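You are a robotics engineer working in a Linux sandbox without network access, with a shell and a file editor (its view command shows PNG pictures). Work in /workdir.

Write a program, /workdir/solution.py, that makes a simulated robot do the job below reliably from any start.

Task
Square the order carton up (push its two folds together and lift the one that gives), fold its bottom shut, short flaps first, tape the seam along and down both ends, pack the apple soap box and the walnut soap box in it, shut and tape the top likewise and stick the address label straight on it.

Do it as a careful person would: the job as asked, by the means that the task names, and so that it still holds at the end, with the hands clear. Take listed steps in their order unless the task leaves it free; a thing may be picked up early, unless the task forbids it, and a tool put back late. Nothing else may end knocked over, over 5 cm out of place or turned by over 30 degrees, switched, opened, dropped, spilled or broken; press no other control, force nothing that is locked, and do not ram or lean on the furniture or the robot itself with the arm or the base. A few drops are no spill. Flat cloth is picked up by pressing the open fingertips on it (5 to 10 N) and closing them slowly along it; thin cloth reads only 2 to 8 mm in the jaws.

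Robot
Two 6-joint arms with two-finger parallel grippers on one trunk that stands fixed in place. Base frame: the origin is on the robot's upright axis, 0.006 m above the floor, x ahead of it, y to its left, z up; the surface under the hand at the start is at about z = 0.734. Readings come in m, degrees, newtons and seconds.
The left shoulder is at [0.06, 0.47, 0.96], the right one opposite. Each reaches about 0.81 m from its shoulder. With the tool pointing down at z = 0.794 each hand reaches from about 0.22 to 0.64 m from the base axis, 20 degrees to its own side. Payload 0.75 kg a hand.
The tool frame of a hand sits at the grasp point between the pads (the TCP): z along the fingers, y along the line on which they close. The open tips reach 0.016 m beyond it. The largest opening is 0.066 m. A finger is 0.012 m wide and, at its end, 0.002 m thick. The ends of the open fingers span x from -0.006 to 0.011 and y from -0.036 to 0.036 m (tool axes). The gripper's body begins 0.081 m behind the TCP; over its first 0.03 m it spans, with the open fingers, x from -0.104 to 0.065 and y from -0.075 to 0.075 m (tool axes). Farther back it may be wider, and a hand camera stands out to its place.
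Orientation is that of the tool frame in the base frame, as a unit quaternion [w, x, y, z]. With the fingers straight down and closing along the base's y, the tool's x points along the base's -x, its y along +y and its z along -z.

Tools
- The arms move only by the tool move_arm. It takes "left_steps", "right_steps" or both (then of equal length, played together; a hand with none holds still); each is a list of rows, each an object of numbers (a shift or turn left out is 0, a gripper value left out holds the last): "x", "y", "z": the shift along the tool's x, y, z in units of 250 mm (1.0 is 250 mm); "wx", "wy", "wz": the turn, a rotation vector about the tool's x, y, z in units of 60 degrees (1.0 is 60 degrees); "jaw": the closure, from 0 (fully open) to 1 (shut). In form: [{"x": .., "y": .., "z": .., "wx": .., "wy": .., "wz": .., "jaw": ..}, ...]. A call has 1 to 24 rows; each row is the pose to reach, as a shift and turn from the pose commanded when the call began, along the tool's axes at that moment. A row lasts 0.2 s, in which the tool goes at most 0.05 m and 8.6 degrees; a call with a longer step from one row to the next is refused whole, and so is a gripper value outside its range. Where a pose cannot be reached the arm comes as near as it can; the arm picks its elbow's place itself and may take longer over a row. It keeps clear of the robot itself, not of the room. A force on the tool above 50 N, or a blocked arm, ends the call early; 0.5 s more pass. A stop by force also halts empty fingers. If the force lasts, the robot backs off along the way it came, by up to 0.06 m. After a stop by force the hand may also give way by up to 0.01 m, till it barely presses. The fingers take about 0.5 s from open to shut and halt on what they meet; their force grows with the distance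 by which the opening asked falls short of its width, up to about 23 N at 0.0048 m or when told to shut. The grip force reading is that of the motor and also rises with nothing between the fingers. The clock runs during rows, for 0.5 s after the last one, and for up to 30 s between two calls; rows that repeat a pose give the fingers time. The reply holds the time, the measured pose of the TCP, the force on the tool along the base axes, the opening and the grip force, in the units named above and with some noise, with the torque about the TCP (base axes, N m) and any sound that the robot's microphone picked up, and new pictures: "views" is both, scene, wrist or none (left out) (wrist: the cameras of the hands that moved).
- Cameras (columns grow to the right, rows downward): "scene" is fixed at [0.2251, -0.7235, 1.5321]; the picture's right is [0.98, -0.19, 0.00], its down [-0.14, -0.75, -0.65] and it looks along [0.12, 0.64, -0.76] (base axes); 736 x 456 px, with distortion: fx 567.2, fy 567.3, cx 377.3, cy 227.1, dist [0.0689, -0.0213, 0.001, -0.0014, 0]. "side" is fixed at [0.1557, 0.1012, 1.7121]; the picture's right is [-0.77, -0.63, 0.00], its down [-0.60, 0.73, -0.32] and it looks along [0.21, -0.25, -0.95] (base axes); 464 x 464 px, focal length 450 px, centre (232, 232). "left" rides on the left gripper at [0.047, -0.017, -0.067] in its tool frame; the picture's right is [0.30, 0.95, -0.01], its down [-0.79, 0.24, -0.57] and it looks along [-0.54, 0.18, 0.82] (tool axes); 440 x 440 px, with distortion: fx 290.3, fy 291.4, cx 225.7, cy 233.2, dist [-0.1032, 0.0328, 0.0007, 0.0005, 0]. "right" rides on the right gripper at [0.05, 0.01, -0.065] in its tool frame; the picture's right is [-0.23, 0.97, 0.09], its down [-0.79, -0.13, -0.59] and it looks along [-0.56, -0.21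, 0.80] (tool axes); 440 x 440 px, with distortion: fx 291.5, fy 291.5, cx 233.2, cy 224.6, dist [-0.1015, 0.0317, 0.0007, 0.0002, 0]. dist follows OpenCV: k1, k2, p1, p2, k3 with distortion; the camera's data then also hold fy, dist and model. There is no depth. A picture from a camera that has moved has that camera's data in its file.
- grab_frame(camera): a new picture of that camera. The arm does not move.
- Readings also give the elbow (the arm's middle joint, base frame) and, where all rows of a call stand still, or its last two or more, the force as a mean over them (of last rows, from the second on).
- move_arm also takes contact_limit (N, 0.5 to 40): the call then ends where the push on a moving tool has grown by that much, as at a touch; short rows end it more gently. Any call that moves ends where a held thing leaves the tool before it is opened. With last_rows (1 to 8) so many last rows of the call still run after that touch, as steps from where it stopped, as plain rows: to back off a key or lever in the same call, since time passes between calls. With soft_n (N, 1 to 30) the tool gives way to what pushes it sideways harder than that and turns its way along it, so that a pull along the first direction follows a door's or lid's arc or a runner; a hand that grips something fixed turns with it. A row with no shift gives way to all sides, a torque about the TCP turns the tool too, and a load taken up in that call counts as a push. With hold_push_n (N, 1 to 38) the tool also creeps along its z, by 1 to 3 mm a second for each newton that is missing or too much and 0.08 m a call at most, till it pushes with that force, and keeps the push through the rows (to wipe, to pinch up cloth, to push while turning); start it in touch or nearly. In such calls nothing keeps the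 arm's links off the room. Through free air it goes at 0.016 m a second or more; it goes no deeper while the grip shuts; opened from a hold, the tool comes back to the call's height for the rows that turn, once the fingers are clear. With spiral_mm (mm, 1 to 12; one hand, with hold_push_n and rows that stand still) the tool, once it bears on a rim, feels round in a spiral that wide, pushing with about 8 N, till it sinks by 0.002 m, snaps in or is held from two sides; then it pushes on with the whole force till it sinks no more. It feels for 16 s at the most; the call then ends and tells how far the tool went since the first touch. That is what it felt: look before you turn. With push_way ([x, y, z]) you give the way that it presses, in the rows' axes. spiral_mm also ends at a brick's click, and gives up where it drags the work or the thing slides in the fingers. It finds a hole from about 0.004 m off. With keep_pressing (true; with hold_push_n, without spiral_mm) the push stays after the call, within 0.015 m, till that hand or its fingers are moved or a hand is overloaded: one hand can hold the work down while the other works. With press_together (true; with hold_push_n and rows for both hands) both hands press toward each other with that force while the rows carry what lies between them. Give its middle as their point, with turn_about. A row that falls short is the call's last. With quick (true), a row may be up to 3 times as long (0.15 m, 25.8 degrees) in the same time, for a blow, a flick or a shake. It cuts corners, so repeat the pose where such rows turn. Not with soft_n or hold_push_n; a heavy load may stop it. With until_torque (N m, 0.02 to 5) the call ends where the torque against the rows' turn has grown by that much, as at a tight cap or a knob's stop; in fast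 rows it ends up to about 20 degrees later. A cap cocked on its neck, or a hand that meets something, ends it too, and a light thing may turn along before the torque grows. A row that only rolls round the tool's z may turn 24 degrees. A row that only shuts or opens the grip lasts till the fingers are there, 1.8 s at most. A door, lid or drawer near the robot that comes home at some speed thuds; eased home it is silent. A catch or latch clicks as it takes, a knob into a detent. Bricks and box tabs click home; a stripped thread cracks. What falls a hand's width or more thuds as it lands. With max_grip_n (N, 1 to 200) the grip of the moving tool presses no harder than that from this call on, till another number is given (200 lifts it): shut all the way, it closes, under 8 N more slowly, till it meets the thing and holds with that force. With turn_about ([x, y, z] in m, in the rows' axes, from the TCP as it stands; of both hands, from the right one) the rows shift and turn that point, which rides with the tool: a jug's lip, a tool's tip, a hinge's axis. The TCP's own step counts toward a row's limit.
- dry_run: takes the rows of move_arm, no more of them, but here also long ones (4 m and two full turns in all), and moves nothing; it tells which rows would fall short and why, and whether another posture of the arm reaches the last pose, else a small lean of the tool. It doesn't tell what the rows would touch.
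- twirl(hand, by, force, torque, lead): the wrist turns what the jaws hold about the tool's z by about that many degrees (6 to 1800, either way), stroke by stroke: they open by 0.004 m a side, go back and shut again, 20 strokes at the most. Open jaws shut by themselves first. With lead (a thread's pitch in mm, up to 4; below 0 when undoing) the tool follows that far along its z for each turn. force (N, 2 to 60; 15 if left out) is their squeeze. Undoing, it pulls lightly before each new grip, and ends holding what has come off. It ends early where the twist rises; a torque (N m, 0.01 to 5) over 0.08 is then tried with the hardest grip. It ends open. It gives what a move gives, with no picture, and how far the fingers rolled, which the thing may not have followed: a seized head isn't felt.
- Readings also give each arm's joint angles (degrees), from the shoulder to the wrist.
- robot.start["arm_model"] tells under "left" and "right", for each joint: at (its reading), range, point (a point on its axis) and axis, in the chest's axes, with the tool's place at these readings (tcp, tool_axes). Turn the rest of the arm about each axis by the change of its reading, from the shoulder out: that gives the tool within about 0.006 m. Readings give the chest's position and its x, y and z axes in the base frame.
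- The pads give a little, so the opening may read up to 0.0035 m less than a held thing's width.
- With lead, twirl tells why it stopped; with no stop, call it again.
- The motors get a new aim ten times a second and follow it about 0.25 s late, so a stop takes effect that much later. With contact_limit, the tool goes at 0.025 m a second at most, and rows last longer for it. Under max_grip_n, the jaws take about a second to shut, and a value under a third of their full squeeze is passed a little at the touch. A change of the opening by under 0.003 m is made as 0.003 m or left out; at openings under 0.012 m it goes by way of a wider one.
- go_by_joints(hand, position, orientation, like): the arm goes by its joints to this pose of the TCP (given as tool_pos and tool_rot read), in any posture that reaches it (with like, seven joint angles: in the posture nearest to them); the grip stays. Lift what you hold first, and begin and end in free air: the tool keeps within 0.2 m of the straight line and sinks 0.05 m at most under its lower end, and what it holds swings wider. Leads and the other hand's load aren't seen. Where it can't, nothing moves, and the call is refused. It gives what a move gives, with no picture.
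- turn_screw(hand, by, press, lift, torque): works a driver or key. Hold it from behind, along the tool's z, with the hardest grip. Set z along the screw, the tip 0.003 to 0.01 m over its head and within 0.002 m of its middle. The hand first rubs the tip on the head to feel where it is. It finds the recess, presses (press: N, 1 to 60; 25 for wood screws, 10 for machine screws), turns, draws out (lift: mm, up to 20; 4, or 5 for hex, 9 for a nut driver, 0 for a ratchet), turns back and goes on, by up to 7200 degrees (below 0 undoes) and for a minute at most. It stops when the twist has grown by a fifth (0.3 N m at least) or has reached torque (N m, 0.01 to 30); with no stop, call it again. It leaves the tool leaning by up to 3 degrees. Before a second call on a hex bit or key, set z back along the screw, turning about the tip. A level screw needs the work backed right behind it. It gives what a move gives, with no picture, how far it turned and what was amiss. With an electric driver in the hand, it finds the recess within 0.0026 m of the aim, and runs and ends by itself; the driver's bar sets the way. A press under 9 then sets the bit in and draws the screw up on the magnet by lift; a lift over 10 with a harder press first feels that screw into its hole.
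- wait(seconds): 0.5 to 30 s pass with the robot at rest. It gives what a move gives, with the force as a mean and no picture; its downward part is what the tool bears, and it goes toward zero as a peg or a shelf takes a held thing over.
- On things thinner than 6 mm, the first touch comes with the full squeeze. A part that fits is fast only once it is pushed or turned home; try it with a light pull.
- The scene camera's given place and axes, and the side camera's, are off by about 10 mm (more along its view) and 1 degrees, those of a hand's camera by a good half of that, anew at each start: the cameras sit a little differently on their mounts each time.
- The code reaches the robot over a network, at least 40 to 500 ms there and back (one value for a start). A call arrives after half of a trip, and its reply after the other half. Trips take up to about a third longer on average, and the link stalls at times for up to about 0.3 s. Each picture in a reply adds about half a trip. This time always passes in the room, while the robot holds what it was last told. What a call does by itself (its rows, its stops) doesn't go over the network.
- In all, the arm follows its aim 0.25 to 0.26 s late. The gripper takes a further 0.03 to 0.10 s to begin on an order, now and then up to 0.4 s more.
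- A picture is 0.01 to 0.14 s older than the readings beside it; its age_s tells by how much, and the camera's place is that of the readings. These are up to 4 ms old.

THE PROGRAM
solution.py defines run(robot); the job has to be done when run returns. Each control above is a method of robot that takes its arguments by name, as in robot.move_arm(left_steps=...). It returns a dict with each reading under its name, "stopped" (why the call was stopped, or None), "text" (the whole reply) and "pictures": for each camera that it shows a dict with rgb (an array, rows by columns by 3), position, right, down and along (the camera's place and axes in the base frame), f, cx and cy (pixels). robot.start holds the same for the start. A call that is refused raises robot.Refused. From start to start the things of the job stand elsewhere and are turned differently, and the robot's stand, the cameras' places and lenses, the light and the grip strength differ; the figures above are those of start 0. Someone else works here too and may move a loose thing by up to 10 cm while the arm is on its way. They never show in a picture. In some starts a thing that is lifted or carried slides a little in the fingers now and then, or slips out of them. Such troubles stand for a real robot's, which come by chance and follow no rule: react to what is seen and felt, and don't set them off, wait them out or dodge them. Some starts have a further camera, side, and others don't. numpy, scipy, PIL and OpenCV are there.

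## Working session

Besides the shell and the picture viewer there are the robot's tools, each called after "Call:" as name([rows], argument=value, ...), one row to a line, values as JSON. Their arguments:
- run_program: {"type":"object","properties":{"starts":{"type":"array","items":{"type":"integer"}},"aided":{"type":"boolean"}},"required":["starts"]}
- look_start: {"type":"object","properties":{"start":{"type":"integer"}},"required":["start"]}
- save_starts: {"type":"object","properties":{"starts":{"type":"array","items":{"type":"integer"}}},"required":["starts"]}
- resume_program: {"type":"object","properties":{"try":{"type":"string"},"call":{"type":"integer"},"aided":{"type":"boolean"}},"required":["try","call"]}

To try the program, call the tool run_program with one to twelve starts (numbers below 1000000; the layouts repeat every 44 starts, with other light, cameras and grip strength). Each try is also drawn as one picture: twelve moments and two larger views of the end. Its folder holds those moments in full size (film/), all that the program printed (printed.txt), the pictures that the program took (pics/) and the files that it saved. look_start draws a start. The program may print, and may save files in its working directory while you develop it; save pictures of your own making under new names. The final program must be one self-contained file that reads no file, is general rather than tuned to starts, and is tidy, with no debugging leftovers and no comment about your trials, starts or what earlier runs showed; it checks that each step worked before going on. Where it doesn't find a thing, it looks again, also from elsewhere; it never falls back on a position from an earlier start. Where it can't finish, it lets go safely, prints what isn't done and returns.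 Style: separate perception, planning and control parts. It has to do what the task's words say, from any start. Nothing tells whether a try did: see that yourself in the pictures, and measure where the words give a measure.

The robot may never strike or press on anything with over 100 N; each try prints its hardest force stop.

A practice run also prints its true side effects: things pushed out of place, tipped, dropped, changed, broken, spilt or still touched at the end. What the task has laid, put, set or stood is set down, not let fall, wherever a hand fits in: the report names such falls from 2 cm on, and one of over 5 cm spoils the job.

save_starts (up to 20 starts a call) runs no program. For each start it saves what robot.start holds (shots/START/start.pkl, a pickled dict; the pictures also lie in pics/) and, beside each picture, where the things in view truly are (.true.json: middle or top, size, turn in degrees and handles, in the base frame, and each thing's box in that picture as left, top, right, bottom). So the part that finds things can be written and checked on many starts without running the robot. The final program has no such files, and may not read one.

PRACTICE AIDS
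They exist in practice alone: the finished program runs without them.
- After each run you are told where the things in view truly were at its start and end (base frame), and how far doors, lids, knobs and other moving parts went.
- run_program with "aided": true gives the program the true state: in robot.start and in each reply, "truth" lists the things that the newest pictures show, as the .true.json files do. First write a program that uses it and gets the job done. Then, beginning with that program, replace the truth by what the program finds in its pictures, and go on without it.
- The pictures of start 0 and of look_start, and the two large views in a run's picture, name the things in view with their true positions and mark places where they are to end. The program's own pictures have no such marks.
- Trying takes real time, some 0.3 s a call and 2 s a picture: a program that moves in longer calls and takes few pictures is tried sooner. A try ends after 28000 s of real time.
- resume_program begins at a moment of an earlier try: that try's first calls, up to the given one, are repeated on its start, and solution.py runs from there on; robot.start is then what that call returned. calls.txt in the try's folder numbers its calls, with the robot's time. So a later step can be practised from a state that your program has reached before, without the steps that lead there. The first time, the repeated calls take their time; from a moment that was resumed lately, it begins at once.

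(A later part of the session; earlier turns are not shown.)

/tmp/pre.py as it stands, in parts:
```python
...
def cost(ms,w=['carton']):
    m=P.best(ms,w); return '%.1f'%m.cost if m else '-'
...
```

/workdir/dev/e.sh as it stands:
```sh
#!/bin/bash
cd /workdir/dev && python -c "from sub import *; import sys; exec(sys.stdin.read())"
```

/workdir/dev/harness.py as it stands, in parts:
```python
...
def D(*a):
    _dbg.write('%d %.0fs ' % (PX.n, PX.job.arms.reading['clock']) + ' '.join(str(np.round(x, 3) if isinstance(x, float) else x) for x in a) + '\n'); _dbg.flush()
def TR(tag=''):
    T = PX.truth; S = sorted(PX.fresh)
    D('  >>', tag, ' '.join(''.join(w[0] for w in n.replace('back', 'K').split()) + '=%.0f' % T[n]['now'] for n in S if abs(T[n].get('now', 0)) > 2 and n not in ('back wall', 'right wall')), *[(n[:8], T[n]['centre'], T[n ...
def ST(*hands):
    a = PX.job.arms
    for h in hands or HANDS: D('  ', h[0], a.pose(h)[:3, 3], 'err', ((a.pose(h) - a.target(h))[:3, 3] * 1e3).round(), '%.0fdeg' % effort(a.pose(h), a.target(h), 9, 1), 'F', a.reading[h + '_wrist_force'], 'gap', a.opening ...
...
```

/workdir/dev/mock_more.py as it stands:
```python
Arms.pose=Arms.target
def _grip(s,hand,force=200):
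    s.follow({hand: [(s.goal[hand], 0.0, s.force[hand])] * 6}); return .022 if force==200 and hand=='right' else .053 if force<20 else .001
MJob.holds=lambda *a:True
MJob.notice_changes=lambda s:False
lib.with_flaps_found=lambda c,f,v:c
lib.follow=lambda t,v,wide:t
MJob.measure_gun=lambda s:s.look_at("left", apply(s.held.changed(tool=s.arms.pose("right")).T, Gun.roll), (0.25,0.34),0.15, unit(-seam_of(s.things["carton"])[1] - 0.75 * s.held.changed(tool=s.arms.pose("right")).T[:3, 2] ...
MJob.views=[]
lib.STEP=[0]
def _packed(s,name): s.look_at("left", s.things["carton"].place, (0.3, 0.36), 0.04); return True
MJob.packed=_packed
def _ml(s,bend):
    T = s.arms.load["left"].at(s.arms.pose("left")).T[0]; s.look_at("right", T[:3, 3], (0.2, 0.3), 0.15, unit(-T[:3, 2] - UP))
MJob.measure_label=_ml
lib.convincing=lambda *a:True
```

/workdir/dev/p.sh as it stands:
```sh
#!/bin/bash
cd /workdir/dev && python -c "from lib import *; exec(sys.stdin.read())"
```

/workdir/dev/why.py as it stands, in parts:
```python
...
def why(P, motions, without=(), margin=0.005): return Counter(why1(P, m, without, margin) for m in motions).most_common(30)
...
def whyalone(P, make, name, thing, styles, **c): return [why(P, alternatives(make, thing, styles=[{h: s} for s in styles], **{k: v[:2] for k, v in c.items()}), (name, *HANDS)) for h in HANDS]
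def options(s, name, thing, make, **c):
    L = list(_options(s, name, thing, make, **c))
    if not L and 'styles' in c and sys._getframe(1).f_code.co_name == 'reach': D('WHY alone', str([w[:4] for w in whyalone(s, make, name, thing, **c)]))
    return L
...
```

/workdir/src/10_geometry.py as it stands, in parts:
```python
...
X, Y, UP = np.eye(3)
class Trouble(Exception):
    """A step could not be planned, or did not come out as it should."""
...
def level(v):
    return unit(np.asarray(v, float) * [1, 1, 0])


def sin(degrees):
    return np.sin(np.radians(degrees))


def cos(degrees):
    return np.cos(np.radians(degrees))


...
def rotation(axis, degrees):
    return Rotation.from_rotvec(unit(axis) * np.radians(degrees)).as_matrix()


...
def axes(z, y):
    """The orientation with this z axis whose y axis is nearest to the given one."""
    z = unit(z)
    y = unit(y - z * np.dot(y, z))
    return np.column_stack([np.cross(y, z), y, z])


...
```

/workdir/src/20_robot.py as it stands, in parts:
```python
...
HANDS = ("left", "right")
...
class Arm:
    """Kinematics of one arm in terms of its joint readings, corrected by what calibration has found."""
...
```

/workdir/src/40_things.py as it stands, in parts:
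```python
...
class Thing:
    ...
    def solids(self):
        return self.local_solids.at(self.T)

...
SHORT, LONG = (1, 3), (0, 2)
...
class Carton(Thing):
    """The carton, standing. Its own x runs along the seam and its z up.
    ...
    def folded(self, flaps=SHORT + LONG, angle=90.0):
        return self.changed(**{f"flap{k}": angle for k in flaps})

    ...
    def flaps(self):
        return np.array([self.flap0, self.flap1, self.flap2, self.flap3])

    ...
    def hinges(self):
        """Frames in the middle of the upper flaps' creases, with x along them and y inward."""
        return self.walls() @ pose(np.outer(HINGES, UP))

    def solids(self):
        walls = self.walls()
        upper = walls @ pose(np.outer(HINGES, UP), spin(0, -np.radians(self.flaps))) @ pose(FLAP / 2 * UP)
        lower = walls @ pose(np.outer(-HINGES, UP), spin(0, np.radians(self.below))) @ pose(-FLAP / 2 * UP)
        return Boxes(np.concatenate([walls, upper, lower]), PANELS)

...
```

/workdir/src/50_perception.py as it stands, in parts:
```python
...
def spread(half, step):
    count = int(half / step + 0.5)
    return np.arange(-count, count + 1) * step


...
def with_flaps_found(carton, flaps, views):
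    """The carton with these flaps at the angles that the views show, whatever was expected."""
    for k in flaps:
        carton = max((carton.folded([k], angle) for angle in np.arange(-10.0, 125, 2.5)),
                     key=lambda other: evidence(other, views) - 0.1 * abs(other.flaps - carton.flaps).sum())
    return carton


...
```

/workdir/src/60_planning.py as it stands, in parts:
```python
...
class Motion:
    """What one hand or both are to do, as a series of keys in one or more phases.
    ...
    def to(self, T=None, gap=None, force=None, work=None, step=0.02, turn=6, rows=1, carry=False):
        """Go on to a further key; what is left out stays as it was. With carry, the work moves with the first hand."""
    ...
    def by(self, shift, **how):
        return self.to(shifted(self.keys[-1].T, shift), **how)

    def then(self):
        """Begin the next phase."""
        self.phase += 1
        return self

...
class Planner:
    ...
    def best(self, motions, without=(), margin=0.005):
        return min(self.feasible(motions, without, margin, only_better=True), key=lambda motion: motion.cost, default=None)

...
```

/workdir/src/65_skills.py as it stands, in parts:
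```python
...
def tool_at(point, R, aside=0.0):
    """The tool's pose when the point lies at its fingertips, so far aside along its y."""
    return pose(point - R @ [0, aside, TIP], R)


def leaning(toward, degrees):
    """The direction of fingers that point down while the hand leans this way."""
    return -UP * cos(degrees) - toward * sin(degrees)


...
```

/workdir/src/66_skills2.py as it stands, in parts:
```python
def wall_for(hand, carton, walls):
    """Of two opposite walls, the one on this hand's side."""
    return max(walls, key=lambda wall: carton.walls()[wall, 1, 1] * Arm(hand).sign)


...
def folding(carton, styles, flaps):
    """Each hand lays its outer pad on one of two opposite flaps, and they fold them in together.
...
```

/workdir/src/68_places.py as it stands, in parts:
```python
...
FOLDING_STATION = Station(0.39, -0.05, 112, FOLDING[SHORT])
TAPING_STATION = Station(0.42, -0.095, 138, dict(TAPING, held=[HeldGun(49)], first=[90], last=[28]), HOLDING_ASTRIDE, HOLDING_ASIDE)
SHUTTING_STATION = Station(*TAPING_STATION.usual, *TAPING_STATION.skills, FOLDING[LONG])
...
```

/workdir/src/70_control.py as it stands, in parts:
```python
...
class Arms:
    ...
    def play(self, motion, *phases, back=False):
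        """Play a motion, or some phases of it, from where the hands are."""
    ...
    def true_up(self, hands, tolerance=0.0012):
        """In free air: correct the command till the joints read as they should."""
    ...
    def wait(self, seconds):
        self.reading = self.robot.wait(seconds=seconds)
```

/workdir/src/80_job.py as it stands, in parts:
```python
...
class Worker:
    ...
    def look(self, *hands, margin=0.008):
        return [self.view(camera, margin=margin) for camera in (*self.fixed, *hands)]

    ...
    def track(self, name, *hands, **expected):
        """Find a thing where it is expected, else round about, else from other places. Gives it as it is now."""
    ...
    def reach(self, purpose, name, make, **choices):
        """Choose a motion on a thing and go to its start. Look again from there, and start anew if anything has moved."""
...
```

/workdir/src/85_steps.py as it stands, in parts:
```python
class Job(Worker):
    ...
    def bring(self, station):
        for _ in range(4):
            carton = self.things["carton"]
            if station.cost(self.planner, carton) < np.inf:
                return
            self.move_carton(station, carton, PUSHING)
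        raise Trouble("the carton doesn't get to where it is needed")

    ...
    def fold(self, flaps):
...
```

```bash
cd /workdir && cat src/20_robot.py; cat dev/why.py; cat /tmp/pre.py; cat dev/mock.py
```

```text
# ======================================================================================
# The robot's model
# ======================================================================================

HANDS = ("left", "right")
OTHER = {"left": "right", "right": "left"}
LIMITS = np.radians([[-175, 175], [-104, 70], [2, 178], [-175, 175], [-105, 126], [-175, 175]])
STIFFNESS = np.array([68.0, 220, 200, 30, 50, 6])  # N m / rad
FLEX = 0.15  # the joints give by so much more than their readings show
UPPER_ARM, FOREARM, HAND_LENGTH = np.array([0.06, 0, 0.3]), 0.3, 0.2
TIP = 0.0145  # how far the fingertips reach beyond the TCP
OPEN = 0.066

LINK_BOXES = (Boxes.spanning((-0.02, 0.02, -0.045, 0.045, 0.08, 0.31), (0, 0.085, -0.055, 0.055, 0.275, 0.325)),
              Boxes.spanning((-0.022, 0.022, -0.05, 0.05, -0.02, 0.07), (-0.022, 0.022, -0.022, 0.022, 0.07, 0.2)),
              Boxes.spanning((-0.038, 0.02, -0.032, 0.032, -0.1, 0.018)),
              Boxes.spanning((-0.038, 0.02, -0.026, 0.026, 0, 0.07)))
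HAND_BOXES = Boxes.spanning((-0.037, 0.017, -0.018, 0.018, -0.145, -0.1),  # motor
                            (-0.017, 0.024, -0.075, 0.075, -0.107, -0.081),  # rail
                            (-0.114, -0.062, -0.022, 0.022, -0.145, -0.1),  # block on the back
                            (-0.07, -0.03, -0.015, 0.015, -0.143, -0.12),  # its bracket
                            (0.024, 0.065, -0.028, 0.028, -0.09, -0.055))  # camera
FINGER_BOXES = Boxes.spanning((-0.03, 0.03, 0.01, 0.036, -0.081, -0.04), (-0.023, 0.023, 0.006, 0.025, -0.04, -0.022),
                              (-0.016, 0.016, 0.003, 0.016, -0.022, -0.004), (-0.009, 0.009, 0, 0.006, -0.004, TIP))
STAND = Boxes.spanning((-0.3, 0.195, -0.58, 0.58, 0.795, 0.835), (-0.3, -0.17, -0.05, 0.05, 0.83, 1.7),
                       (-0.05, 0.125, 0.405, 0.535, 0.83, 0.96), (-0.05, 0.125, -0.535, -0.405, 0.83, 0.96))


def finger_boxes(gap, tips=True):
    finger = FINGER_BOXES[:4 if tips else 2].at(pose(np.multiply.outer(gap, Y / 2)))
    return finger + finger.at(np.diag([-1.0, -1, 1, 1]))


def finger_wedges(gap):
    """The corners of a snug hull round each finger, in the tool's frame."""
    return np.array([[(x * wide + 0.0015, s * (gap / 2 + y), z) for wide, ys, z in
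                      ((0.0055, (-0.002, 0.005), TIP + 0.003), (0.036, (0.005, 0.04), -0.055)) for x in (-1, 1) for y in ys]
                     for s in (-1, 1)])


class Arm:
    """Kinematics of one arm in terms of its joint readings, corrected by what calibration has found."""

    def __init__(self, hand):
        self.hand, self.sign = hand, 1 if hand == "right" else -1
        self.shoulder = np.array([0.06, -0.47 * self.sign, 0.96])
        self.base, self.offsets = pose(self.shoulder), np.zeros(6)

    def links(self, q):
        """Frames of upper arm, forearm, rolled forearm, wrist and tool for joint readings q (..., 6)."""
        q = q + self.offsets
        waist = spin(2, self.sign * q[..., 0])
        upper, fore = waist @ spin(1, q[..., 1]), waist @ spin(1, q[..., 1] + q[..., 2])
        elbow = upper @ UPPER_ARM
        wrist = elbow + FOREARM * fore[..., 2]
        rolled = fore @ spin(2, self.sign * q[..., 3])
        bent = rolled @ spin(1, q[..., 4])
        tool = bent @ spin(2, self.sign * q[..., 5])
        places = np.stack([0 * elbow, elbow, wrist, wrist, wrist + HAND_LENGTH * tool[..., 2]], -2)
        return self.base @ pose(places, np.stack([upper, fore, rolled, bent, tool], -3))

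    def forward(self, q):
        return self.links(q)[..., 4, :, :]

    def backward(self, T, flipped=False):
        """Joint readings for tool poses T (..., 4, 4), with the wrist bent one way or the other; NaN out of reach."""
        T = inverse(self.base) @ T
        s, g, R = self.sign, -1 if flipped else 1, T[..., :3, :3]
        d = T[..., :3, 3] - HAND_LENGTH * R[..., 2]
        waist, out, upper = np.arctan2(d[..., 1], d[..., 0]), np.hypot(d[..., 0], d[..., 1]), np.linalg.norm(UPPER_ARM)
        c = (out ** 2 + d[..., 2] ** 2 - upper ** 2 - FOREARM ** 2) / (2 * upper * FOREARM)
        elbow = np.arccos(np.where(abs(c) <= 1, c, np.nan))
        slope = np.arctan2(out, d[..., 2]) - np.arctan2(FOREARM * np.sin(elbow), upper + FOREARM * c)
        shoulder = slope - np.arctan2(UPPER_ARM[0], UPPER_ARM[2])
        M = np.swapaxes(spin(2, waist) @ spin(1, slope + elbow), -1, -2) @ R
        wrist = (s * np.arctan2(g * M[..., 1, 2], g * M[..., 0, 2]), g * np.arccos(np.clip(M[..., 2, 2], -1, 1)),
                 s * np.arctan2(g * M[..., 2, 1], -g * M[..., 2, 0]))
        return np.stack([s * waist, shoulder, slope + elbow - shoulder, *wrist], -1) - self.offsets

    def give(self, q, force, at=(0, 0, TIP)):
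        """How far the soft joints give under a force (base axes) on a point of the tool."""
        F = self.links(q)
        point = F[..., 4, :3, :] @ [*at, 1]
        directions = np.stack([np.broadcast_to(self.sign * UP, point.shape), F[..., 0, :3, 1], F[..., 0, :3, 1],
                               self.sign * F[..., 1, :3, 2], F[..., 2, :3, 1], self.sign * F[..., 4, :3, 2]], -2)
        levers = point[..., None, :] - F[..., :3, 3][..., [0, 0, 1, 2, 2, 2], :]
        return (np.cross(levers, np.asarray(force, float)[..., None, :]) * directions).sum(-1) / STIFFNESS

    def lag(self, q, sense):
        """How far the joints come to rest from their command, when they last moved in this sense (-1 to 1)."""
        out = (self.links(q)[[1, 2, 4], :3, 3] - self.shoulder) @ heading(self.sign * np.degrees(q[0]))
        shoulder, elbow = out @ [8.4, 9.3, 3.5], out @ [-12.8, 9.3, 3.5]  # moments of the arm's weight
        friction = np.array([0.15, 0.25 + 0.07 * abs(shoulder), 0.2 + 0.08 * abs(elbow), 0.4, 0.3, 0.3])
        return np.radians([0, 0.16 * shoulder, 0.085 * elbow, 0, 0, 0] - sense * friction)

    def boxes(self, q, gap, tips=True, load=Boxes()):
        """The arm as boxes; load is what it carries, in the tool's frame."""
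        F = self.links(q)
        boxes = (HAND_BOXES + finger_boxes(gap, tips) + load).at(F[..., 4, :, :])
        for i, link in enumerate(LINK_BOXES):
            boxes = boxes + link.at(F[..., i, :, :])
        return boxes
from collections import Counter
PARTS = 'motor rail d405 bracket cam'.split()
def why1(P, m, without=(), margin=0.005):
    if not np.isfinite(P.postures(m)):
        for k, h in enumerate(m.hands):
            qs = [P.arms.models[h].backward(m.series('T')[:, k], f) for f in (0, 1)]; q = max(qs, key=lambda q: (headroom(q) > 3).sum()); r = headroom(q); i = r.argmin()
            if r[i] <= 3: return h[0] + (' reach' if not np.isfinite(q[i]).all() or q[i, 2] < .48 else ' j%d' % np.minimum(q[i] - LIMITS[:, 0], LIMITS[:, 1] - q[i]).argmin()) + ' p%d' % m.keys[i].phase
        return 'jump'
    obs = {n: t.solids() for n, t in P.things.items() if n not in without}; obs.update(stand=STAND, room=ROOM_WALLS, around=m.around); g = m.gaps(); W = []
    for k, h in enumerate(m.hands):
        ld = m.load.get(h, P.arms.load[h]); l0 = Boxes() if len(m.keys[0].work.half) else ld; whole, body = (P.arms.models[h].boxes(m.q[k], g[:, k], t, ld if t else l0) for t in (1, 0)); W.append(whole)
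        for n, o, b, mg in [(n, o, whole, margin) for n, o in obs.items()] + [('table', Boxes.spanning((0, 1, -1.2, 1, 0.5, P.things["carton"].table)), body, margin), ('work', m.work(), body, 0)] + [(o, P.arms.boxes(o), body, margin) for o in HANDS if o not in (*m.hands, *without)]:
            c = b.clearance(o)
            if c.min() < mg:
                j = np.argmin([b[i:i + 1].clearance(o).min() for i in range(len(b.half))]); nf = 8 if b is whole else 4
                return '%s %s-%s p%d' % (h[0], (PARTS + ['finger'] * nf + ['load'] * len((ld if b is whole else l0).half) + ['upper'] * 2 + ['fore'] * 3 + ['wrist'])[j], n, m.keys[c.argmin()].phase)
    if len(W) == 2 and W[0].clearance(W[1]).min() - .005 < margin: return 'arms p%d' % m.keys[W[0].clearance(W[1]).argmin()].phase
    for n, o in obs.items():
        c = m.work().clearance(o, .03)
        if c.min() < min(.008, c[0] - .002): return 'work-%s p%d' % (n, m.keys[c.argmin()].phase)
    return 'ok'
def why(P, motions, without=(), margin=0.005): return Counter(why1(P, m, without, margin) for m in motions).most_common(30)
_choose = Planner.choose
def choose(s, purpose, motions, without=(), margin=0.005):
    motions = list(motions)
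    try: return _choose(s, purpose, motions, without, margin)
    except Trouble: D('WHY', purpose, str(why(s, motions[::len(motions) // 150 + 1], without, margin)[:5])); raise
Planner.choose = choose
_options = Planner.options
def whyalone(P, make, name, thing, styles, **c): return [why(P, alternatives(make, thing, styles=[{h: s} for s in styles], **{k: v[:2] for k, v in c.items()}), (name, *HANDS)) for h in HANDS]
def options(s, name, thing, make, **c):
    L = list(_options(s, name, thing, make, **c))
    if not L and 'styles' in c and sys._getframe(1).f_code.co_name == 'reach': D('WHY alone', str([w[:4] for w in whyalone(s, make, name, thing, **c)]))
    return L
Planner.options = options
def WHYST(st, P, carton, goal, way):
    if not os.environ.get('WHY'): return '-'
    for c, sk in [(goal, s) for s in st.skills] + [(carton, dict(way, goal=[goal]))]:
        if st.cost(P, c, [sk]) == np.inf:
            n = 'feeder' if sk is TAKING_LABEL else 'carton'; P = P.given(carton=c); c = P.things[n]; sk = dict(sk); make = sk.pop('make'); L = list(_options(P, n, c, make, **sk))
            return make.__name__ + str(why(P, L, (n, *HANDS))[:3] if L else [w[:3] for w in whyalone(P, make, 'carton', c, **sk) if 'ok' not in dict(w)])
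_route = Planner.route
def route(s, hand, goal, gap, **k):
    try: return _route(s, hand, goal, gap, **k)
    except Trouble:
        for q in (s.arms.goal[hand], goal):
            b = s.arms.models[hand].boxes(q, gap, load=s.arms.load[hand]); obs = {n: t.solids() for n, t in s.things.items()}; obs.update(stand=STAND, other=s.arms.boxes(OTHER[hand]))
            D('WHY route', np.degrees(q).round(), str({n: round(float(b.clearance(o)), 3) for n, o in obs.items() if b.clearance(o) < .04}))
        if os.environ.get('WHY'): pickle.dump((s, hand, goal, gap), open('/tmp/route.pkl', 'wb'))
        raise
Planner.route = route
from mockbot import Bot
j=Job(Bot(3)); P=j.planner; j.things['carton']=Carton(.4,0,90,.738); P.table_edge=pose(.2*X)
j.arms.boxes=lambda h:Boxes()
def cost(ms,w=['carton']):
    m=P.best(ms,w); return '%.1f'%m.cost if m else '-'
SHUT=dict(flap0=90,flap1=90,flap2=90,flap3=90)
from mockbot import *
from multiprocessing import Pool
import traceback,lib
LL=pickle.load(open('/workdir/dev/layouts.pkl','rb'))
class MJob(Job):
    def look(s,*h,**k): return []
    def view(s,c,*a,**k): return Job.view(s,c,*a,**k) if a else None
    def track(s,name,*h,**e): s.things[name]=s.things[name].changed(**e); return s.things[name]
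    def survey(s):
        for n in SEARCHES: s.things[n]=SEARCHES[n][0].changed(**dict(zip(('x','y','yaw','table'),LL[s.s][n])))
        s.planner.table_edge=pose((min(t.solids().corners()[...,0].min() for t in s.things.values())-.01,0,0)); s.park(*HANDS)
exec(open('/workdir/dev/mock_more.py').read())
def one(a):
    s,first,last=a; L=[]; t0=time.time(); lib.D=lambda *x:L.append(' '.join(str(list(y.values()) if isinstance(y,dict) else np.round(y,2) if isinstance(y,(float,list,np.ndarray)) else y) for y in x))
    if first:
        try: j=pickle.load(open(f'/tmp/mock_{s}_{first}.pkl','rb'))
        except FileNotFoundError: return f'{s} no state'
    else: j=MJob(Bot(s)); j.s=s
    j.carried=getattr(j,"carried",{})
    try:
        for k,(w,step) in list(enumerate(j.steps()))[first:last]:
            import os
            if os.path.exists(f'/tmp/mock_{s}_{k+1}.pkl'): os.remove(f'/tmp/mock_{s}_{k+1}.pkl')
            step(); pickle.dump(j,open(f'/tmp/mock_{s}_{k+1}.pkl','wb'))
    except Trouble as e: L.append('TROUBLE %d '%k+str(e)); pickle.dump(j,open(f'/tmp/fail_{s}.pkl','wb'))
    except Exception: L.append(traceback.format_exc())
    if os.environ.get('G'): L=[l for l in L if re.search(os.environ['G']+'|TROUBLE|Trace',l)]
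    return f'{s:2d} {j.robot.d["clock"]:.0f}s cpu{time.time()-t0:.0f} '+' | '.join(L).replace("'","").replace('np.float64','')
if __name__=='__main__':
    import os; first,last=map(int,sys.argv[1:3])
    for r in Pool(2).imap(one,[(s,first,last) for s in (list(map(int,sys.argv[3:])) or range(40))]): print(r)
```

```bash
cd /workdir
dev/e.sh <<'EOF'
cut(66,'def folding(carton','def seam_of','''def folding(carton, styles, flaps, hard=1.0):
    """A hand lays its outer pad on a flap and folds it in. The other one does the same with the opposite flap, or else
    backs that wall up with its shut fingers.

    The short flaps are pressed far into the carton, so that they spring back to level. A hand's style is its roll, and
    its lean outward and along the crease. Phases: down; begin to fold; fold; ease off.
    """
    short, gap = flaps[0] in SHORT, 0.034

    def key(angle, effort=1.0, clear=0.0, above=0.0):
        T, forces, gaps = [], [], []
        bend = max(angle, min(*carton.flaps[list(flaps)], 85))
        lever = np.interp(bend, (100, 140), (0.05, 0.037)) if short else 0.054
        for hand, (roll, lean, sideways) in styles.items():
            wall = wall_for(hand, carton, SHORT if short else LONG)
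            crease, inward, _, hinge = carton.hinges()[wall, :3].T
            onto, along = cos(bend) * inward - sin(bend) * UP, sin(bend) * inward + cos(bend) * UP
            force = effort * hard * (0.2 if short else 0.36) / lever * (onto - 0.45 * cos(bend) * along * (len(flaps) == 1))
            if wall in flaps:
                spot, lean = hinge + lever * along - (0.003 + clear) * onto, np.interp(bend, (100, 140), (lean, 2))
            else:
                spot, force = hinge + (0.012 if carton.flaps[wall] < 10 else -0.02) * UP - (0.006 + clear) * inward, max(force @ inward, 0) * inward
            R = rotation(np.cross(UP, crease) * np.sign(crease @ Y) * -Arm(hand).sign, sideways) @ axes(leaning(-inward, lean), roll * inward)
            gaps.append(gap * (wall in flaps))
            T.append(tool_at(spot + above * UP, R, -roll * gaps[-1] / 2))
            forces.append(force)
        return dict(T=T, force=forces, gap=gaps, work=carton.folded(flaps, bend).solids())

    motion = Motion(styles, **key(0, 0, 0.012, 0.05), cost=sum(0.01 * (lean + abs(sideways)) for _, lean, sideways in styles.values()))
    motion.to(**key(0, 0, 0.012), step=0.012).then().to(**key(0, 0), rows=3).to(**key(10), rows=5).to(**key(25), rows=3).then()
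    for angle in range(30, 101 if short else 91, 10):
        motion.to(**key(angle), rows=2)
    if short:
        gap = 0.016
        for angle in (110, 125, 140, 152):
            motion.to(**key(angle), rows=3)
    motion.then()
    for angle, effort in ((135, 0.6), (115, 0.3), (90, 0)) if short else ((70, 0.4), (52, 0)):
        motion.to(**key(angle, effort), rows=3)
    return motion.to(**key(angle, 0, 0.008)).by(0.055 * UP)


FOLDING = {SHORT: dict(make=folding, flaps=[SHORT], styles=list(product((1, -1), (20, 28), (0, -8, 8)))),
           **{(flap,): dict(make=folding, flaps=[(flap,)], styles=list(product((1, -1), (15, 30, 40), (0, 15, 30, 40)))) for flap in range(4)}}


''')
sub(66,'def key(angle, effort=1.0, clear','def key(angle, part=1.0, clear')
sub(66,'force = effort * hard','force = part * hard')
sub(66,'''for angle, effort in ((135, 0.6), (115, 0.3), (90, 0)) if short else ((70, 0.4), (52, 0)):
        motion.to(**key(angle, effort), rows=3)''','''for angle, part in ((135, 0.6), (115, 0.3), (90, 0)) if short else ((70, 0.4), (52, 0)):
        motion.to(**key(angle, part), rows=3)''')
sub(68,'*TAPING_STATION.skills, FOLDING[LONG])','*TAPING_STATION.skills, *(FOLDING[flap,] for flap in LONG))')
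EOF
dev/p.sh <<'EOF'
exec(open('/tmp/pre.py').read())
c=Carton(.42,-.095,138,.738).folded(SHORT,92)
print('left wall',wall_for('left',c,LONG),'right',wall_for('right',c,LONG))
for first in ('right','left'):
  print('first',first)
  for az in (130,138,146,154):
    for x in (.37,.395,.42,.445):
        row=[]
        for y in (-.145,-.12,-.095,-.07,-.045):
            c=Carton(x,y,az,.738).folded(SHORT,92); a=wall_for(first,c,LONG); b=2-a
            row.append(cost(P.options('carton',c,**FOLDING[a,]))+'/'+cost(P.options('carton',c.folded((a,),54),**FOLDING[b,])))
        print(az,x,*['%9s'%r for r in row])
c=Carton(.42,-.095,138,.738).folded(SHORT,92)
for a in LONG:
  for cc in (c,c.folded((2-a,),54)):
    m=P.best(P.options('carton',cc,**FOLDING[a,]),['carton']); print(a,cc.flaps,m and (m.choice,m.cost))
    if not m: print(whyalone(P,folding,'carton',cc,FOLDING[a,]['styles'],flaps=[(a,)]), why(P,P.options('carton',cc,**FOLDING[a,]),['carton']))
EOF
```

```text
left wall 0 right 2
first right
130 0.37   1.6/2.3   1.5/2.1   1.4/1.7   1.4/1.7   1.4/1.7
130 0.395   2.1/2.8   1.6/2.1   1.5/2.1   1.4/1.7   1.4/1.7
130 0.42       -/-     2.2/-   1.8/2.1   1.5/2.1   1.5/1.7
130 0.445       -/-       -/-     2.4/-   1.9/2.2   1.5/2.1
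138 0.37   1.4/2.2   1.4/1.7   1.4/1.7   1.2/1.4   1.2/1.1
138 0.395   1.5/2.3   1.4/2.0   1.4/1.7   1.4/1.6   1.2/1.5
138 0.42   1.7/2.6   1.5/2.3   1.4/1.9   1.4/1.7   1.3/1.6
138 0.445       -/-   1.8/2.5   1.5/2.2   1.5/2.0   1.3/1.6
146 0.37   1.4/1.7   1.2/1.7   1.2/1.4   1.2/1.1   1.0/1.1
146 0.395   1.4/2.2   1.4/1.7   1.2/1.6   1.2/1.3   1.2/1.1
146 0.42   1.4/2.3   1.4/2.0   1.3/1.6   1.2/1.6   1.2/1.3
146 0.445   1.5/2.6   1.5/2.2   1.3/1.8   1.3/1.6   1.3/1.6
154 0.37   1.2/1.7   1.2/1.3   1.0/1.1   1.0/1.1   1.0/0.9
154 0.395   1.2/1.7   1.2/1.6   1.2/1.3   1.0/1.1   1.0/1.0
154 0.42   1.4/2.6   1.2/1.6   1.2/1.6   1.1/1.3   1.0/1.0
154 0.445   1.4/2.5   1.3/2.1   1.3/1.6   1.2/1.6   1.1/1.3
first left
130 0.37   2.3/1.8   1.9/1.7   1.5/1.5   1.5/1.5   1.4/1.1
130 0.395   2.2/2.1   2.1/1.7   1.7/1.7   1.5/1.5   1.4/1.5
130 0.42       -/-   2.0/2.1   1.9/1.9   1.7/1.7   1.4/1.5
130 0.445       -/-       -/-   1.9/2.2   1.8/2.0   1.6/1.7
138 0.37   2.3/1.6   1.5/1.5   1.4/1.1   1.4/1.1   1.3/1.1
138 0.395   2.4/1.7   2.0/1.5   1.5/1.5   1.4/1.1   1.4/1.1
138 0.42   2.7/1.7   2.4/1.7   1.8/1.5   1.4/1.5   1.4/1.2
138 0.445     -/2.3   2.3/1.9   2.2/1.7   1.7/1.5   1.4/1.5
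146 0.37   1.8/1.2   1.4/1.1   1.4/1.1   1.4/1.0   1.3/0.9
146 0.395   2.0/1.5   1.7/1.2   1.4/1.1   1.4/1.0   1.4/1.0
146 0.42   2.2/1.5   2.0/1.5   1.5/1.3   1.4/1.1   1.4/1.0
146 0.445   2.7/1.7   2.4/1.5   1.9/1.5   1.4/1.5   1.4/1.0
154 0.37   1.7/1.1   1.4/1.0   1.4/0.9   1.4/0.9   1.2/0.9
154 0.395   1.7/1.1   1.7/1.1   1.4/1.0   1.4/0.9   1.2/0.9
154 0.42   2.0/1.4   1.7/1.1   1.4/1.0   1.4/1.0   1.4/0.9
154 0.445   2.6/1.5   1.7/1.4   1.7/1.1   1.4/1.0   1.4/1.0
0 [ 0. 92.  0. 92.] ({'styles': {'left': (-1, 15, 30), 'right': (1, 40, 0)}, 'flaps': (0,)}, np.float64(1.84651925859284))
0 [ 0. 92. 54. 92.] ({'styles': {'left': (-1, 30, 30), 'right': (1, 30, 0)}, 'flaps': (0,)}, np.float64(1.8943512758106105))
2 [ 0. 92.  0. 92.] ({'styles': {'left': (-1, 40, 30), 'right': (1, 15, 0)}, 'flaps': (2,)}, np.float64(1.3994609719492157))
2 [54. 92.  0. 92.] ({'styles': {'left': (-1, 40, 30), 'right': (1, 30, 0)}, 'flaps': (2,)}, np.float64(1.5172826392754983))
```

```bash
cd /workdir && dev/e.sh <<'EOF'
cut(85,'    def fold(self','    def measure_gun','''    def fold(self, flaps):
        """Fold the short flaps in together, or the long ones in turn."""
        station, rest, enough = (FOLDING_STATION, 90, 81) if flaps == SHORT else (SHUTTING_STATION, 54, 42)
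        for _ in range(6):
            standing = tuple(flap for flap in flaps if self.things["carton"].flaps[flap] < enough)[:1 + (flaps == SHORT)]
            if not standing:
                return
            self.bring(station)
            motion = self.reach("fold the flaps", "carton", **FOLDING[standing])
            self.arms.play(motion, 0)
            self.arms.true_up(HANDS)
            self.arms.play(motion, 1)
            ST(); self.look(); TR(); D("  spread", self.arms.spread())  #D
            self.arms.play(motion, 2)
            self.arms.wait(4)
            ST(); self.look(); TR()  #D
            self.arms.play(motion, 3)
            self.things["carton"] = self.things["carton"].folded(standing, rest)
            self.things["carton"] = with_flaps_found(self.track("carton", *HANDS), flaps, self.views)
            D("flaps", self.things["carton"].flaps); TR()  #D
        raise Trouble("the flaps don't stay folded")

''')
EOF
cat dev/mock_more.py; cat src/50_perception.py
```

```text
Arms.pose=Arms.target
def _grip(s,hand,force=200):
    s.follow({hand: [(s.goal[hand], 0.0, s.force[hand])] * 6}); return .022 if force==200 and hand=='right' else .053 if force<20 else .001
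MJob.holds=lambda *a:True
MJob.notice_changes=lambda s:False
lib.with_flaps_found=lambda c,f,v:c
lib.follow=lambda t,v,wide:t
MJob.measure_gun=lambda s:s.look_at("left", apply(s.held.changed(tool=s.arms.pose("right")).T, Gun.roll), (0.25,0.34),0.15, unit(-seam_of(s.things["carton"])[1] - 0.75 * s.held.changed(tool=s.arms.pose("right")).T[:3, 2] - 0.7 * UP))
MJob.views=[]
lib.STEP=[0]
def _packed(s,name): s.look_at("left", s.things["carton"].place, (0.3, 0.36), 0.04); return True
MJob.packed=_packed
def _ml(s,bend):
    T = s.arms.load["left"].at(s.arms.pose("left")).T[0]; s.look_at("right", T[:3, 3], (0.2, 0.3), 0.15, unit(-T[:3, 2] - UP))
MJob.measure_label=_ml
lib.convincing=lambda *a:True


# ======================================================================================
# Perception: finding things, and calibrating arms and cameras on them
# ======================================================================================

CHANCE = 0.35  # the support that an outline gets from edges that have nothing to do with it


def spread(half, step):
    count = int(half / step + 0.5)
    return np.arange(-count, count + 1) * step


def agreement(thing, views, reach=2.0, part=slice(None)):
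    """How well the views bear the thing's outline out (0 to 1), and how many of its points are in sight."""
    outline, solids, support, count = thing.outline()[part], thing.solids(), 0.0, 0
    for view in views:
        borne, clear = view.support(*view.normals(outline[view.sees(outline, solids)]), reach)
        support, count = support + borne.sum(), count + clear.sum()
    return support / max(count, 1), count


def evidence(thing, views, reach=2.0, part=slice(None)):
    share, count = agreement(thing, views, reach, part)
    return (share - 0.2) * count


def resemblance(thing, views):
    """How much of the thing shows its tint in the views, from 0 to 1."""
    alike, clear = np.sum([view.likeness(thing.patches(), thing.tint) for view in views], (0, 2))
    return alike / max(clear, 1)


def scan(variants, views, half, step, keep=4):
    """Slide each variant of a thing over the table, half (x, y) to either side; gives the best distinct finds."""
    everywhere = np.stack(np.meshgrid(spread(half[0], step), spread(half[1], step), [0.0]), -1).reshape(-1, 1, 3)
    finds = []
    for thing in variants:
        outline, solids, patches = thing.outline(), thing.solids(), thing.patches()
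        colour = 0
        for view in views:
            alike, clear = view.likeness(patches[::len(patches) // 40 + 1] + everywhere, thing.tint)
            colour = colour + (alike - CHANCE * clear).mean(1)
        likely = np.argsort(-colour)[:400]
        shifts, score = everywhere[likely], 0.6 * colour[likely]
        for view in views:
            shown = outline[view.sees(outline, solids)]
            shown = shown[::len(shown.points) // 130 + 1]
            points = (shown.points + shifts).astype(np.float32)
            at = view.project(points)
            normals = (view.project(points + 1e-3 * shown.along) - at)[..., ::-1] * [-1, 1]
            support, clear = view.support(at, normals, 1.5 + step * view.focal[0] / np.linalg.norm(view.eye - thing.place))
            score += (support - CHANCE * clear).sum(1) / max(len(shown.points), 1)
        for _ in range(keep):
            shift = shifts[score.argmax(), 0]
            finds.append((score.max(), thing.moved(shift)))
            score[np.linalg.norm(shifts[:, 0] - shift, axis=1) < 1.5 * step] = -9
    best = []
    for _, thing in sorted(finds, key=lambda find: -find[0]):
        if len(best) < keep and all(apart(thing, other) > 1.3 * step for other in best):
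            best.append(thing)
    return best


def apart(thing, other):
    """How far two states of a thing are from each other, at the most."""
    return np.linalg.norm(thing.solids().corners() - other.solids().corners(), axis=-1).max()


def refine(thing, views, reaches=(5, 3, 2, 1.3, 1), **doubts):
    """Fit the thing's place, and further values that are named with their doubt, to the views."""
    doubts = {"x": 0.01, "y": 0.01, "yaw": 5, **doubts}
    cameras = [view.T for view in views]

    def moved(x):
        return thing.changed(**{name: getattr(thing, name) + doubt * step for (name, doubt), step in zip(doubts.items(), x)})

    return moved(settle(lambda x: (moved(x).outline(), moved(x).solids(), cameras), np.zeros(len(doubts)), views, reaches))


def locate(variants, views, half, step, keep=4, **doubts):
    """The best fit, starting from what a scan finds and from the middle variant."""
    return max((refine(thing, views, **doubts) for thing in [variants[len(variants) // 2], *scan(variants, views, half, step, keep)]),
               key=lambda thing: evidence(thing, views) * (0.2 + resemblance(thing, views)))


def turned(thing, half, step):
    return [thing.changed(yaw=thing.yaw + by) for by in spread(half, step)]


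def follow(thing, views, wide):
    """Find a thing again close to where it is expected (0), in a wide area round that (1), or lying any way in a wider one (2)."""
    half, step, turns = ((0.02, 0.005, (6, 3)), (0.14, 0.009, (42, 6)), (0.3, 0.009, (90 if isinstance(thing, Carton) else 176, 8)))[wide]
    if isinstance(thing, Soap) and wide:
        turns = 84, 12
    if not isinstance(thing, Carton) or thing.corner < 5 and wide < 2:
        return locate(turned(thing, *turns), views, (half, half), step, 3)
    corners = [thing.corner] if thing.taped or thing.below else np.arange(2, 125, 11.0) if wide else np.maximum(thing.corner + spread(12, 6), 2)
    variants = [variant.changed(corner=corner) for variant in turned(thing, *turns) for corner in corners]
    return locate(variants, views, (half, half), step, 3, corner=5, **{f"flap{k}": 4 for k in range(4) if not thing.taped})


def with_flaps_found(carton, flaps, views):
    """The carton with these flaps at the angles that the views show, whatever was expected."""
    for k in flaps:
        carton = max((carton.folded([k], angle) for angle in np.arange(-10.0, 125, 2.5)),
                     key=lambda other: evidence(other, views) - 0.1 * abs(other.flaps - carton.flaps).sum())
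    return carton


def convincing(thing, views, tinted=0.3):
    share, count = agreement(thing, views)
    return share > 0.47 and count > 35 and resemblance(thing, views) >= tinted


def table_edge(things, views):
    """The table's near edge, as a frame whose x points onto the table: the line at which the table's colour begins."""
    solids, table = sum((thing.solids() for thing in things), Boxes()).grown(0.006), things[0].table
    xs, ys, best = np.arange(0.12, 0.45, 0.005), np.arange(-0.55, 0.38, 0.015), (-1, None)
    points = np.stack(np.meshgrid(xs, ys, [table]), -1).reshape(-1, 3)
    seen, alike = 0, 0
    for view in views:
        at = view.index(view.project(points))
        shown, hue = view.clear[at] & ~hidden(points, view.eye, solids), view.tone[at] @ [1, -1, 0]
        usual = hue[shown & (points[:, 0] > 0.36)]
        if len(usual) > 50:
            seen, alike = seen + shown, alike + shown * (hue > 0.6 * np.median(usual))
    wood = ((alike > 0.7 * seen) | hidden(points, points.mean(0) + 9 * UP, solids)).reshape(len(ys), len(xs))
    for turn in spread(12, 1):
        profile = np.mean([np.interp(xs - y * sin(turn), xs, row) for y, row in zip(ys, wood)], 0)
        rise = ndimage.gaussian_filter1d(profile, 2, order=1)
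        if rise.max() > best[0]:
            best = rise.max(), pose((xs[rise.argmax()], 0, table), rotation(UP, turn))
    return best[1]


class Calibration:
    """What the readings get wrong: each arm's base and joint zeros, and how each camera sits."""

    ARM = np.r_[[0.006] * 3, [0.008] * 3, np.radians([1.2, 1, 1, 4, 2.5, 4])]
    HAND_CAMERA = np.r_[[0.0006] * 3, 0.008, 0.008, 0.004]  # turning about the fingertips
    FIXED_CAMERA = np.r_[0.008, 0.008, 0.015, [0.015] * 3]

    def __init__(self, cameras):
        self.cameras = list(cameras)
        self.arms = {hand: Arm(hand) for hand in HANDS}
        self.seats = dict.fromkeys(HANDS, np.eye(4))
        self.adopt(np.zeros(24 + 6 * len(self.cameras)))

    def adopt(self, x):
        self.x = x
        for arm, errors in zip(self.arms.values(), x[:24].reshape(2, 12) * self.ARM):
            arm.base, arm.offsets = pose(arm.shoulder) @ untwist(errors[:6]), errors[6:]
        doubts = [self.HAND_CAMERA if name in HANDS else self.FIXED_CAMERA for name in self.cameras]
        self.mounts = dict(zip(self.cameras, untwist(x[24:].reshape(-1, 6) * doubts)))
        for hand, seat in self.seats.items():
            self.mounts[hand] = seat @ pose(0.097 * UP) @ self.mounts[hand] @ pose(-0.097 * UP)

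    def true_poses(self, views):
        poses = np.array([view.given @ self.mounts[view.name] for view in views])
        for hand, arm in self.arms.items():
            own = [k for k, view in enumerate(views) if view.name == hand]
            if own:
                q = np.array([views[k].joints[hand] for k in own])
                poses[own] = arm.forward(q) @ inverse(Arm(hand).forward(q)) @ poses[own]
        return poses

    def prepare(self, view, margin=0.008):
        """Put a view's camera where it truly is, and leave the robot out of its picture."""
        view.T = self.true_poses([view])[0]
        hulls = [STAND.grown(margin - 0.004).corners()]
        for hand, arm in self.arms.items():
            q, gap = view.joints[hand], view.gaps[hand]
            own = hand == view.name
            hulls.append(apply(arm.forward(q), finger_wedges(gap)) if own else arm.boxes(q, gap).grown(margin).corners())
        view.cover(np.concatenate(hulls))
        return view

    def improve(self, things, views, reaches, steady=0.15):
        """Fit the errors, the table's height and the places of the things to the views, all together."""
        count = len(self.x)

        def moved(x):
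            steps = x[count + 1:].reshape(-1, 3) * (0.03, 0.03, 5)
            return [thing.changed(x=thing.x + dx, y=thing.y + dy, yaw=thing.yaw + turn, table=things[0].table + 0.03 * x[count])
                    for thing, (dx, dy, turn) in zip(things, steps)]

        def arrange(x):
            self.adopt(x[:count])
            now = moved(x)
            return Outline.joined([thing.outline() for thing in now]), sum((thing.solids() for thing in now), Boxes()), self.true_poses(views)

        return moved(settle(arrange, np.r_[self.x, np.zeros(1 + 3 * len(things))], views, reaches, steady))

    def begin(self, carton, views, mounts):
        """A first calibration, on the flat carton. Gives where that lies."""
        self.seats = {hand: seat_of(mounts[hand], [view for view in views if view.name == hand]) for hand in HANDS}
        self.adopt(0 * self.x)
        for margin, span in ((0.025, 11), (0.015, 7), (0.01, 3)):
            carton = self.rough(carton, [self.prepare(view, margin) for view in views], span)
        return self.improve([carton], [self.prepare(view) for view in views], (4, 3, 2, 1.5, 1, 1))[0]

    def rough(self, carton, views, span):
        """Fit each view's camera to the flat carton on its own, and the errors to those poses."""
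        poses = [pose_over(carton, view, span if view.name in HANDS else 3) for view in views]
        weights = np.array([np.clip(evidence(carton, [view]) / 30, 0, 1) for view in views])
        marks = carton.outline().points[::40]

        def sights(cameras):
            return (marks - cameras[:, None, :3, 3]) @ cameras[:, :3, :3]

        wanted = sights(np.array(poses))

        def misfit(x):
            self.adopt(x[4:])
            cameras = pose(x[:3] * 0.02) @ about(carton.place, UP, x[3] * 2) @ self.true_poses(views)
            off = (sights(cameras) - wanted).reshape(len(views), -1) / (0.004 * np.sqrt(len(marks)))
            size = (off * off).sum(1, keepdims=True) + 1e-9
            return np.r_[x, (2 * weights[:, None] * off * np.sqrt(6 * np.log1p(size / 6) / size)).ravel()]

        x = least_squares(misfit, np.zeros(4 + len(self.x))).x
        self.adopt(x[4:])
        place = carton.place - x[:3] * 0.02
        return carton.changed(x=place[0], y=place[1], table=place[2], yaw=carton.yaw - x[3] * 2)


FINGER_EDGES = Outline.joined([Outline.line(*np.multiply(ends, (1, side, 1)) / 1000, count, (-UP, -UP)) for side in (1, -1) for *ends, count in (
    ((-13.6, 35.9, -15.6), (-2.3, 32.8, 16), 14), ((-2.3, 32.8, 16), (8, 32.9, 16.3), 6), ((7.4, 34.7, 16.2), (12.2, 45.4, -8.1), 14))])


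def seat_of(mount, views):
    """How a hand's camera is off its stated mount. The open fingers tell, which alone stand still in its pictures."""
    view = View("", dict(views[0].picture, rgb=np.mean([view.picture["rgb"] for view in views], 0)), None, None)
    view.T = mount
    shifts = np.array(list(product(spread(0.014, 0.002), spread(0.014, 0.002), spread(0.021, 0.003))))
    seen = apply(inverse(mount), FINGER_EDGES.points) - shifts[:, None]
    start = pose(shifts[view.support(view.pixels(seen), view.normals(FINGER_EDGES)[1], 7)[0].sum(1).argmax()])
    settle(lambda x: (FINGER_EDGES, HAND_BOXES[:1], [mount @ start @ untwist(x * 0.008)]), np.zeros(6), [view], (6, 4, 3, 2, 1.3, 1), 0.01)
    return inverse(mount) @ view.T


def pose_over(thing, view, span):
    """Find a camera's pose from a thing in its picture, though it may be turned by so many degrees."""
    outline, solids = thing.outline(), thing.solids()
    shown = outline[view.sees(outline, solids)][::3]
    turns = np.stack(np.meshgrid(spread(span, 1), spread(span, 1), spread(span, 2.5)), -1).reshape(-1, 3)
    turns = Rotation.from_rotvec(np.radians(turns)).as_matrix()
    support, clear = view.support(view.pixels((shown.points - view.eye) @ view.T[:3, :3] @ turns), view.normals(shown)[1], 7)
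    start = view.T @ pose(R=turns[(support - CHANCE * clear).sum(1).argmax()])
    settle(lambda x: (outline, solids, [start @ untwist(x * np.repeat([0.006, 0.03], 3))]), np.zeros(6), [view], (6, 4, 3, 2, 1.3, 1))
    return view.T
```

```bash
cd /workdir/dev && time G=XXX python mock.py 0 3 2>&1 | cut -c1-200 | awk 'NF>3' ; time G='fold the' python mock.py 3 7 24 9 6 12 19 36 | cut -c1-400
```

```text
29 126s cpu12 TROUBLE 2 no way to square the carton up
30 43s cpu5 TROUBLE 1 no way to move the carton
24 373s cpu20 fold the flaps [{left: (-1, 20, 0), right: (1, 20, 0)}] 2.24 | fold the flaps [{left: (-1, 15, 30), right: (1, 40, 0)}] 2.14 | fold the flaps [{left: (-1, 40, 30), right: (1, 30, 0)}] 1.32
 9 373s cpu19 fold the flaps [{left: (-1, 20, 0), right: (1, 20, 0)}] 2.25 | fold the flaps [{left: (-1, 15, 30), right: (1, 40, 0)}] 1.67 | fold the flaps [{left: (-1, 40, 30), right: (1, 30, 0)}] 1.32
 6 399s cpu19 fold the flaps [{left: (-1, 20, 0), right: (1, 20, 0)}] 2.26 | fold the flaps [{left: (-1, 15, 30), right: (1, 40, 0)}] 1.67 | fold the flaps [{left: (-1, 40, 30), right: (1, 30, 0)}] 1.32
12 373s cpu23 fold the flaps [{left: (-1, 20, 0), right: (1, 20, 0)}] 2.28 | fold the flaps [{left: (-1, 15, 30), right: (1, 40, 0)}] 1.92 | fold the flaps [{left: (-1, 40, 30), right: (1, 30, 0)}] 1.32
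19 386s cpu16 fold the flaps [{left: (-1, 20, 0), right: (1, 20, 0)}] 2.25 | fold the flaps [{left: (-1, 15, 30), right: (1, 40, 0)}] 1.67 | fold the flaps [{left: (-1, 40, 30), right: (1, 30, 0)}] 1.32
36 101s cpu79 TROUBLE 3 no place to work on the carton
real	2m33.084s
user	4m58.567s
sys	0m0.828s

real	2m2.994s
user	2m55.205s
sys	0m0.308s
```

```bash
cd /workdir/dev && WHY=1 python mock.py 3 4 36 | tr '|' '\n' | cut -c1-220 | head -14; python mock.py 1 3 36 0 | cut -c1-900; cat plan.py | head -30
```

```text
36 101s cpu172   station [ 0.39 -0.05] 112.0 1.0 handling[[(l j1 p0, 40), (l wrist-feeder p0, 16), (l reach p0, 16)]] 
   station [ 0.42 -0.05] 112.0 1.41 handling[[(l j1 p0, 40), (l wrist-feeder p0, 16), (l reach p0, 16)]] 
   station [ 0.36 -0.05] 112.0 1.47 handling[[(l j1 p0, 40), (l wrist-feeder p0, 16), (l reach p0, 16)]] 
   station [ 0.39 -0.05] 104.0 1.55 handling[[(l j1 p0, 40), (l wrist-feeder p0, 16), (l reach p0, 16)]] 
   station [ 0.39 -0.05] 120.0 1.59 handling[[(l j1 p0, 40), (l reach p0, 16), (l wrist-feeder p0, 12)]] 
   station [ 0.39 -0.08] 112.0 1.62 handling[[(l j1 p0, 40), (l wrist-feeder p0, 16), (l reach p0, 16)]] 
   station [ 0.39 -0.02] 112.0 1.63 handling[[(l j1 p0, 40), (l wrist-feeder p0, 16), (l reach p0, 16)]] 
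   station [ 0.42 -0.05] 104.0 1.68 handling[[(l j1 p0, 40), (l wrist-feeder p0, 16), (l reach p0, 16)]] 
   station [ 0.42 -0.05] 120.0 1.73 handling[[(l j1 p0, 40), (l reach p0, 16), (l wrist-feeder p0, 12)]] 
   station [ 0.42 -0.08] 112.0 1.75 handling[[(l j1 p0, 40), (l wrist-feeder p0, 16), (l reach p0, 16)]] 
   station [ 0.42 -0.02] 112.0 1.76 handling[[(l j1 p0, 40), (l wrist-feeder p0, 16), (l reach p0, 16)]] 
   station [ 0.36 -0.08] 112.0 1.81 handling[[(l j1 p0, 40), (l wrist-feeder p0, 16), (l reach p0, 16)]] 
   station [ 0.36 -0.02] 112.0 1.81 handling[[(l j1 p0, 40), (l wrist-feeder p0, 16), (l reach p0, 16)]] 
   station [ 0.36 -0.05] 120.0 1.83 handling[[(l j1 p0, 40), (l reach p0, 16), (l cam-feeder p0, 12)]] 
36 101s cpu3 plan [2.38 2.51] | move the walnut [left, -1, 50, 0.008, 0, 0, 0.022] 2.13 | move the apple [left, -1, 0, 0.008, 0, 0, 0] 0.71 | astray [] | square the carton up [0, 30, 25, 1, 60, 0.0] 1.92 | wider 0.0 | square the carton up [0, 30, 25, 1, 70] 1.71 | wider 0.0
 0 229s cpu45 plan [1.21] | move the walnut [left, -1, 0, 0.008, 10, 0, 0] 2.9 | move the gun [right, -1, 0, 0, 0.002] 1.79 | astray [apple] | move the carton [270, 0.05, right, -20, 1] 1.21 | plan [0.53] | astray [apple] | move the carton [270, 0.05, right, 0, 1] 0.82 | plan [0.25] | astray [apple] | move the carton [270, 0.05, right, 0, 1] 0.8 | plan [2.03] | move the gun [right, -1, 0, 0, 0.002] 0.29 | astray [apple] | move the carton [0.04, 44, 1] 2.46 | plan [1.61 2.06 1.66] | move the gun [right, -1, 0, 0, 0.002] 0.5 | astray [apple] | move the carton [0, 44, 1] 2.16 | plan [1.98 1.59] | astray [apple] | square the carton up [-0.03, 30, 0, 1, 60, 0.0] 1.8 | wider 0.0 | square the carton up [-0.03, 30, 0, 1, 70] 1.81 | wider 0.0
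from lib import *
def plan(things,size=330,extra=(),tag=''):
    im=np.full((size*2//3,size,3),255,np.uint8); sc=size/1.25
    px=lambda P:np.int32(np.c_[(.52-P[:,1])*sc,(.85-P[:,0])*sc]*8)
    cols=dict(carton=(220,170,110),apple=(0,180,0),walnut=(150,0,200),gun=(230,0,0),feeder=(90,90,90),leaflet=(190,190,190),stand=(200,220,255))
    for n,b in [('stand',STAND)]+[(n,t.solids()) for n,t in things.items()]:
        for c in b.corners().reshape(-1,8,3): h=cv2.convexHull(px(c)); cv2.fillConvexPoly(im,h,cols.get(n,(0,0,0)),cv2.LINE_AA,3)
    for b in extra:
        for c in b.corners().reshape(-1,8,3): cv2.polylines(im,[cv2.convexHull(px(c))],True,(0,0,255),1,cv2.LINE_AA,3)
    for h in HANDS: cv2.circle(im,tuple(px(Arm(h).shoulder[None])[0]),int(.6*sc*8),(0,150,150),1,cv2.LINE_AA,3)
    cv2.rectangle(im,(0,0),(size-1,size*2//3-1),(0,0,0)); cv2.putText(im,str(tag),(3,15),0,.5,(0,0,0)); return im
if __name__=='__main__':
    LL=pickle.load(open('/workdir/dev/layouts.pkl','rb'))
    grid([plan({n:SEARCHES[n][0].changed(**dict(zip(('x','y','yaw','table'),LL[s][n]))) for n in SEARCHES},250,tag=s) for s in range(40)],7)
```

```bash
cd /workdir/dev && python plan.py; ls ../pics | head
```

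```text
a.png
b.png
gun.png
hand.png
leaf.png
m.png
m0.png
m1.png
r.png
```

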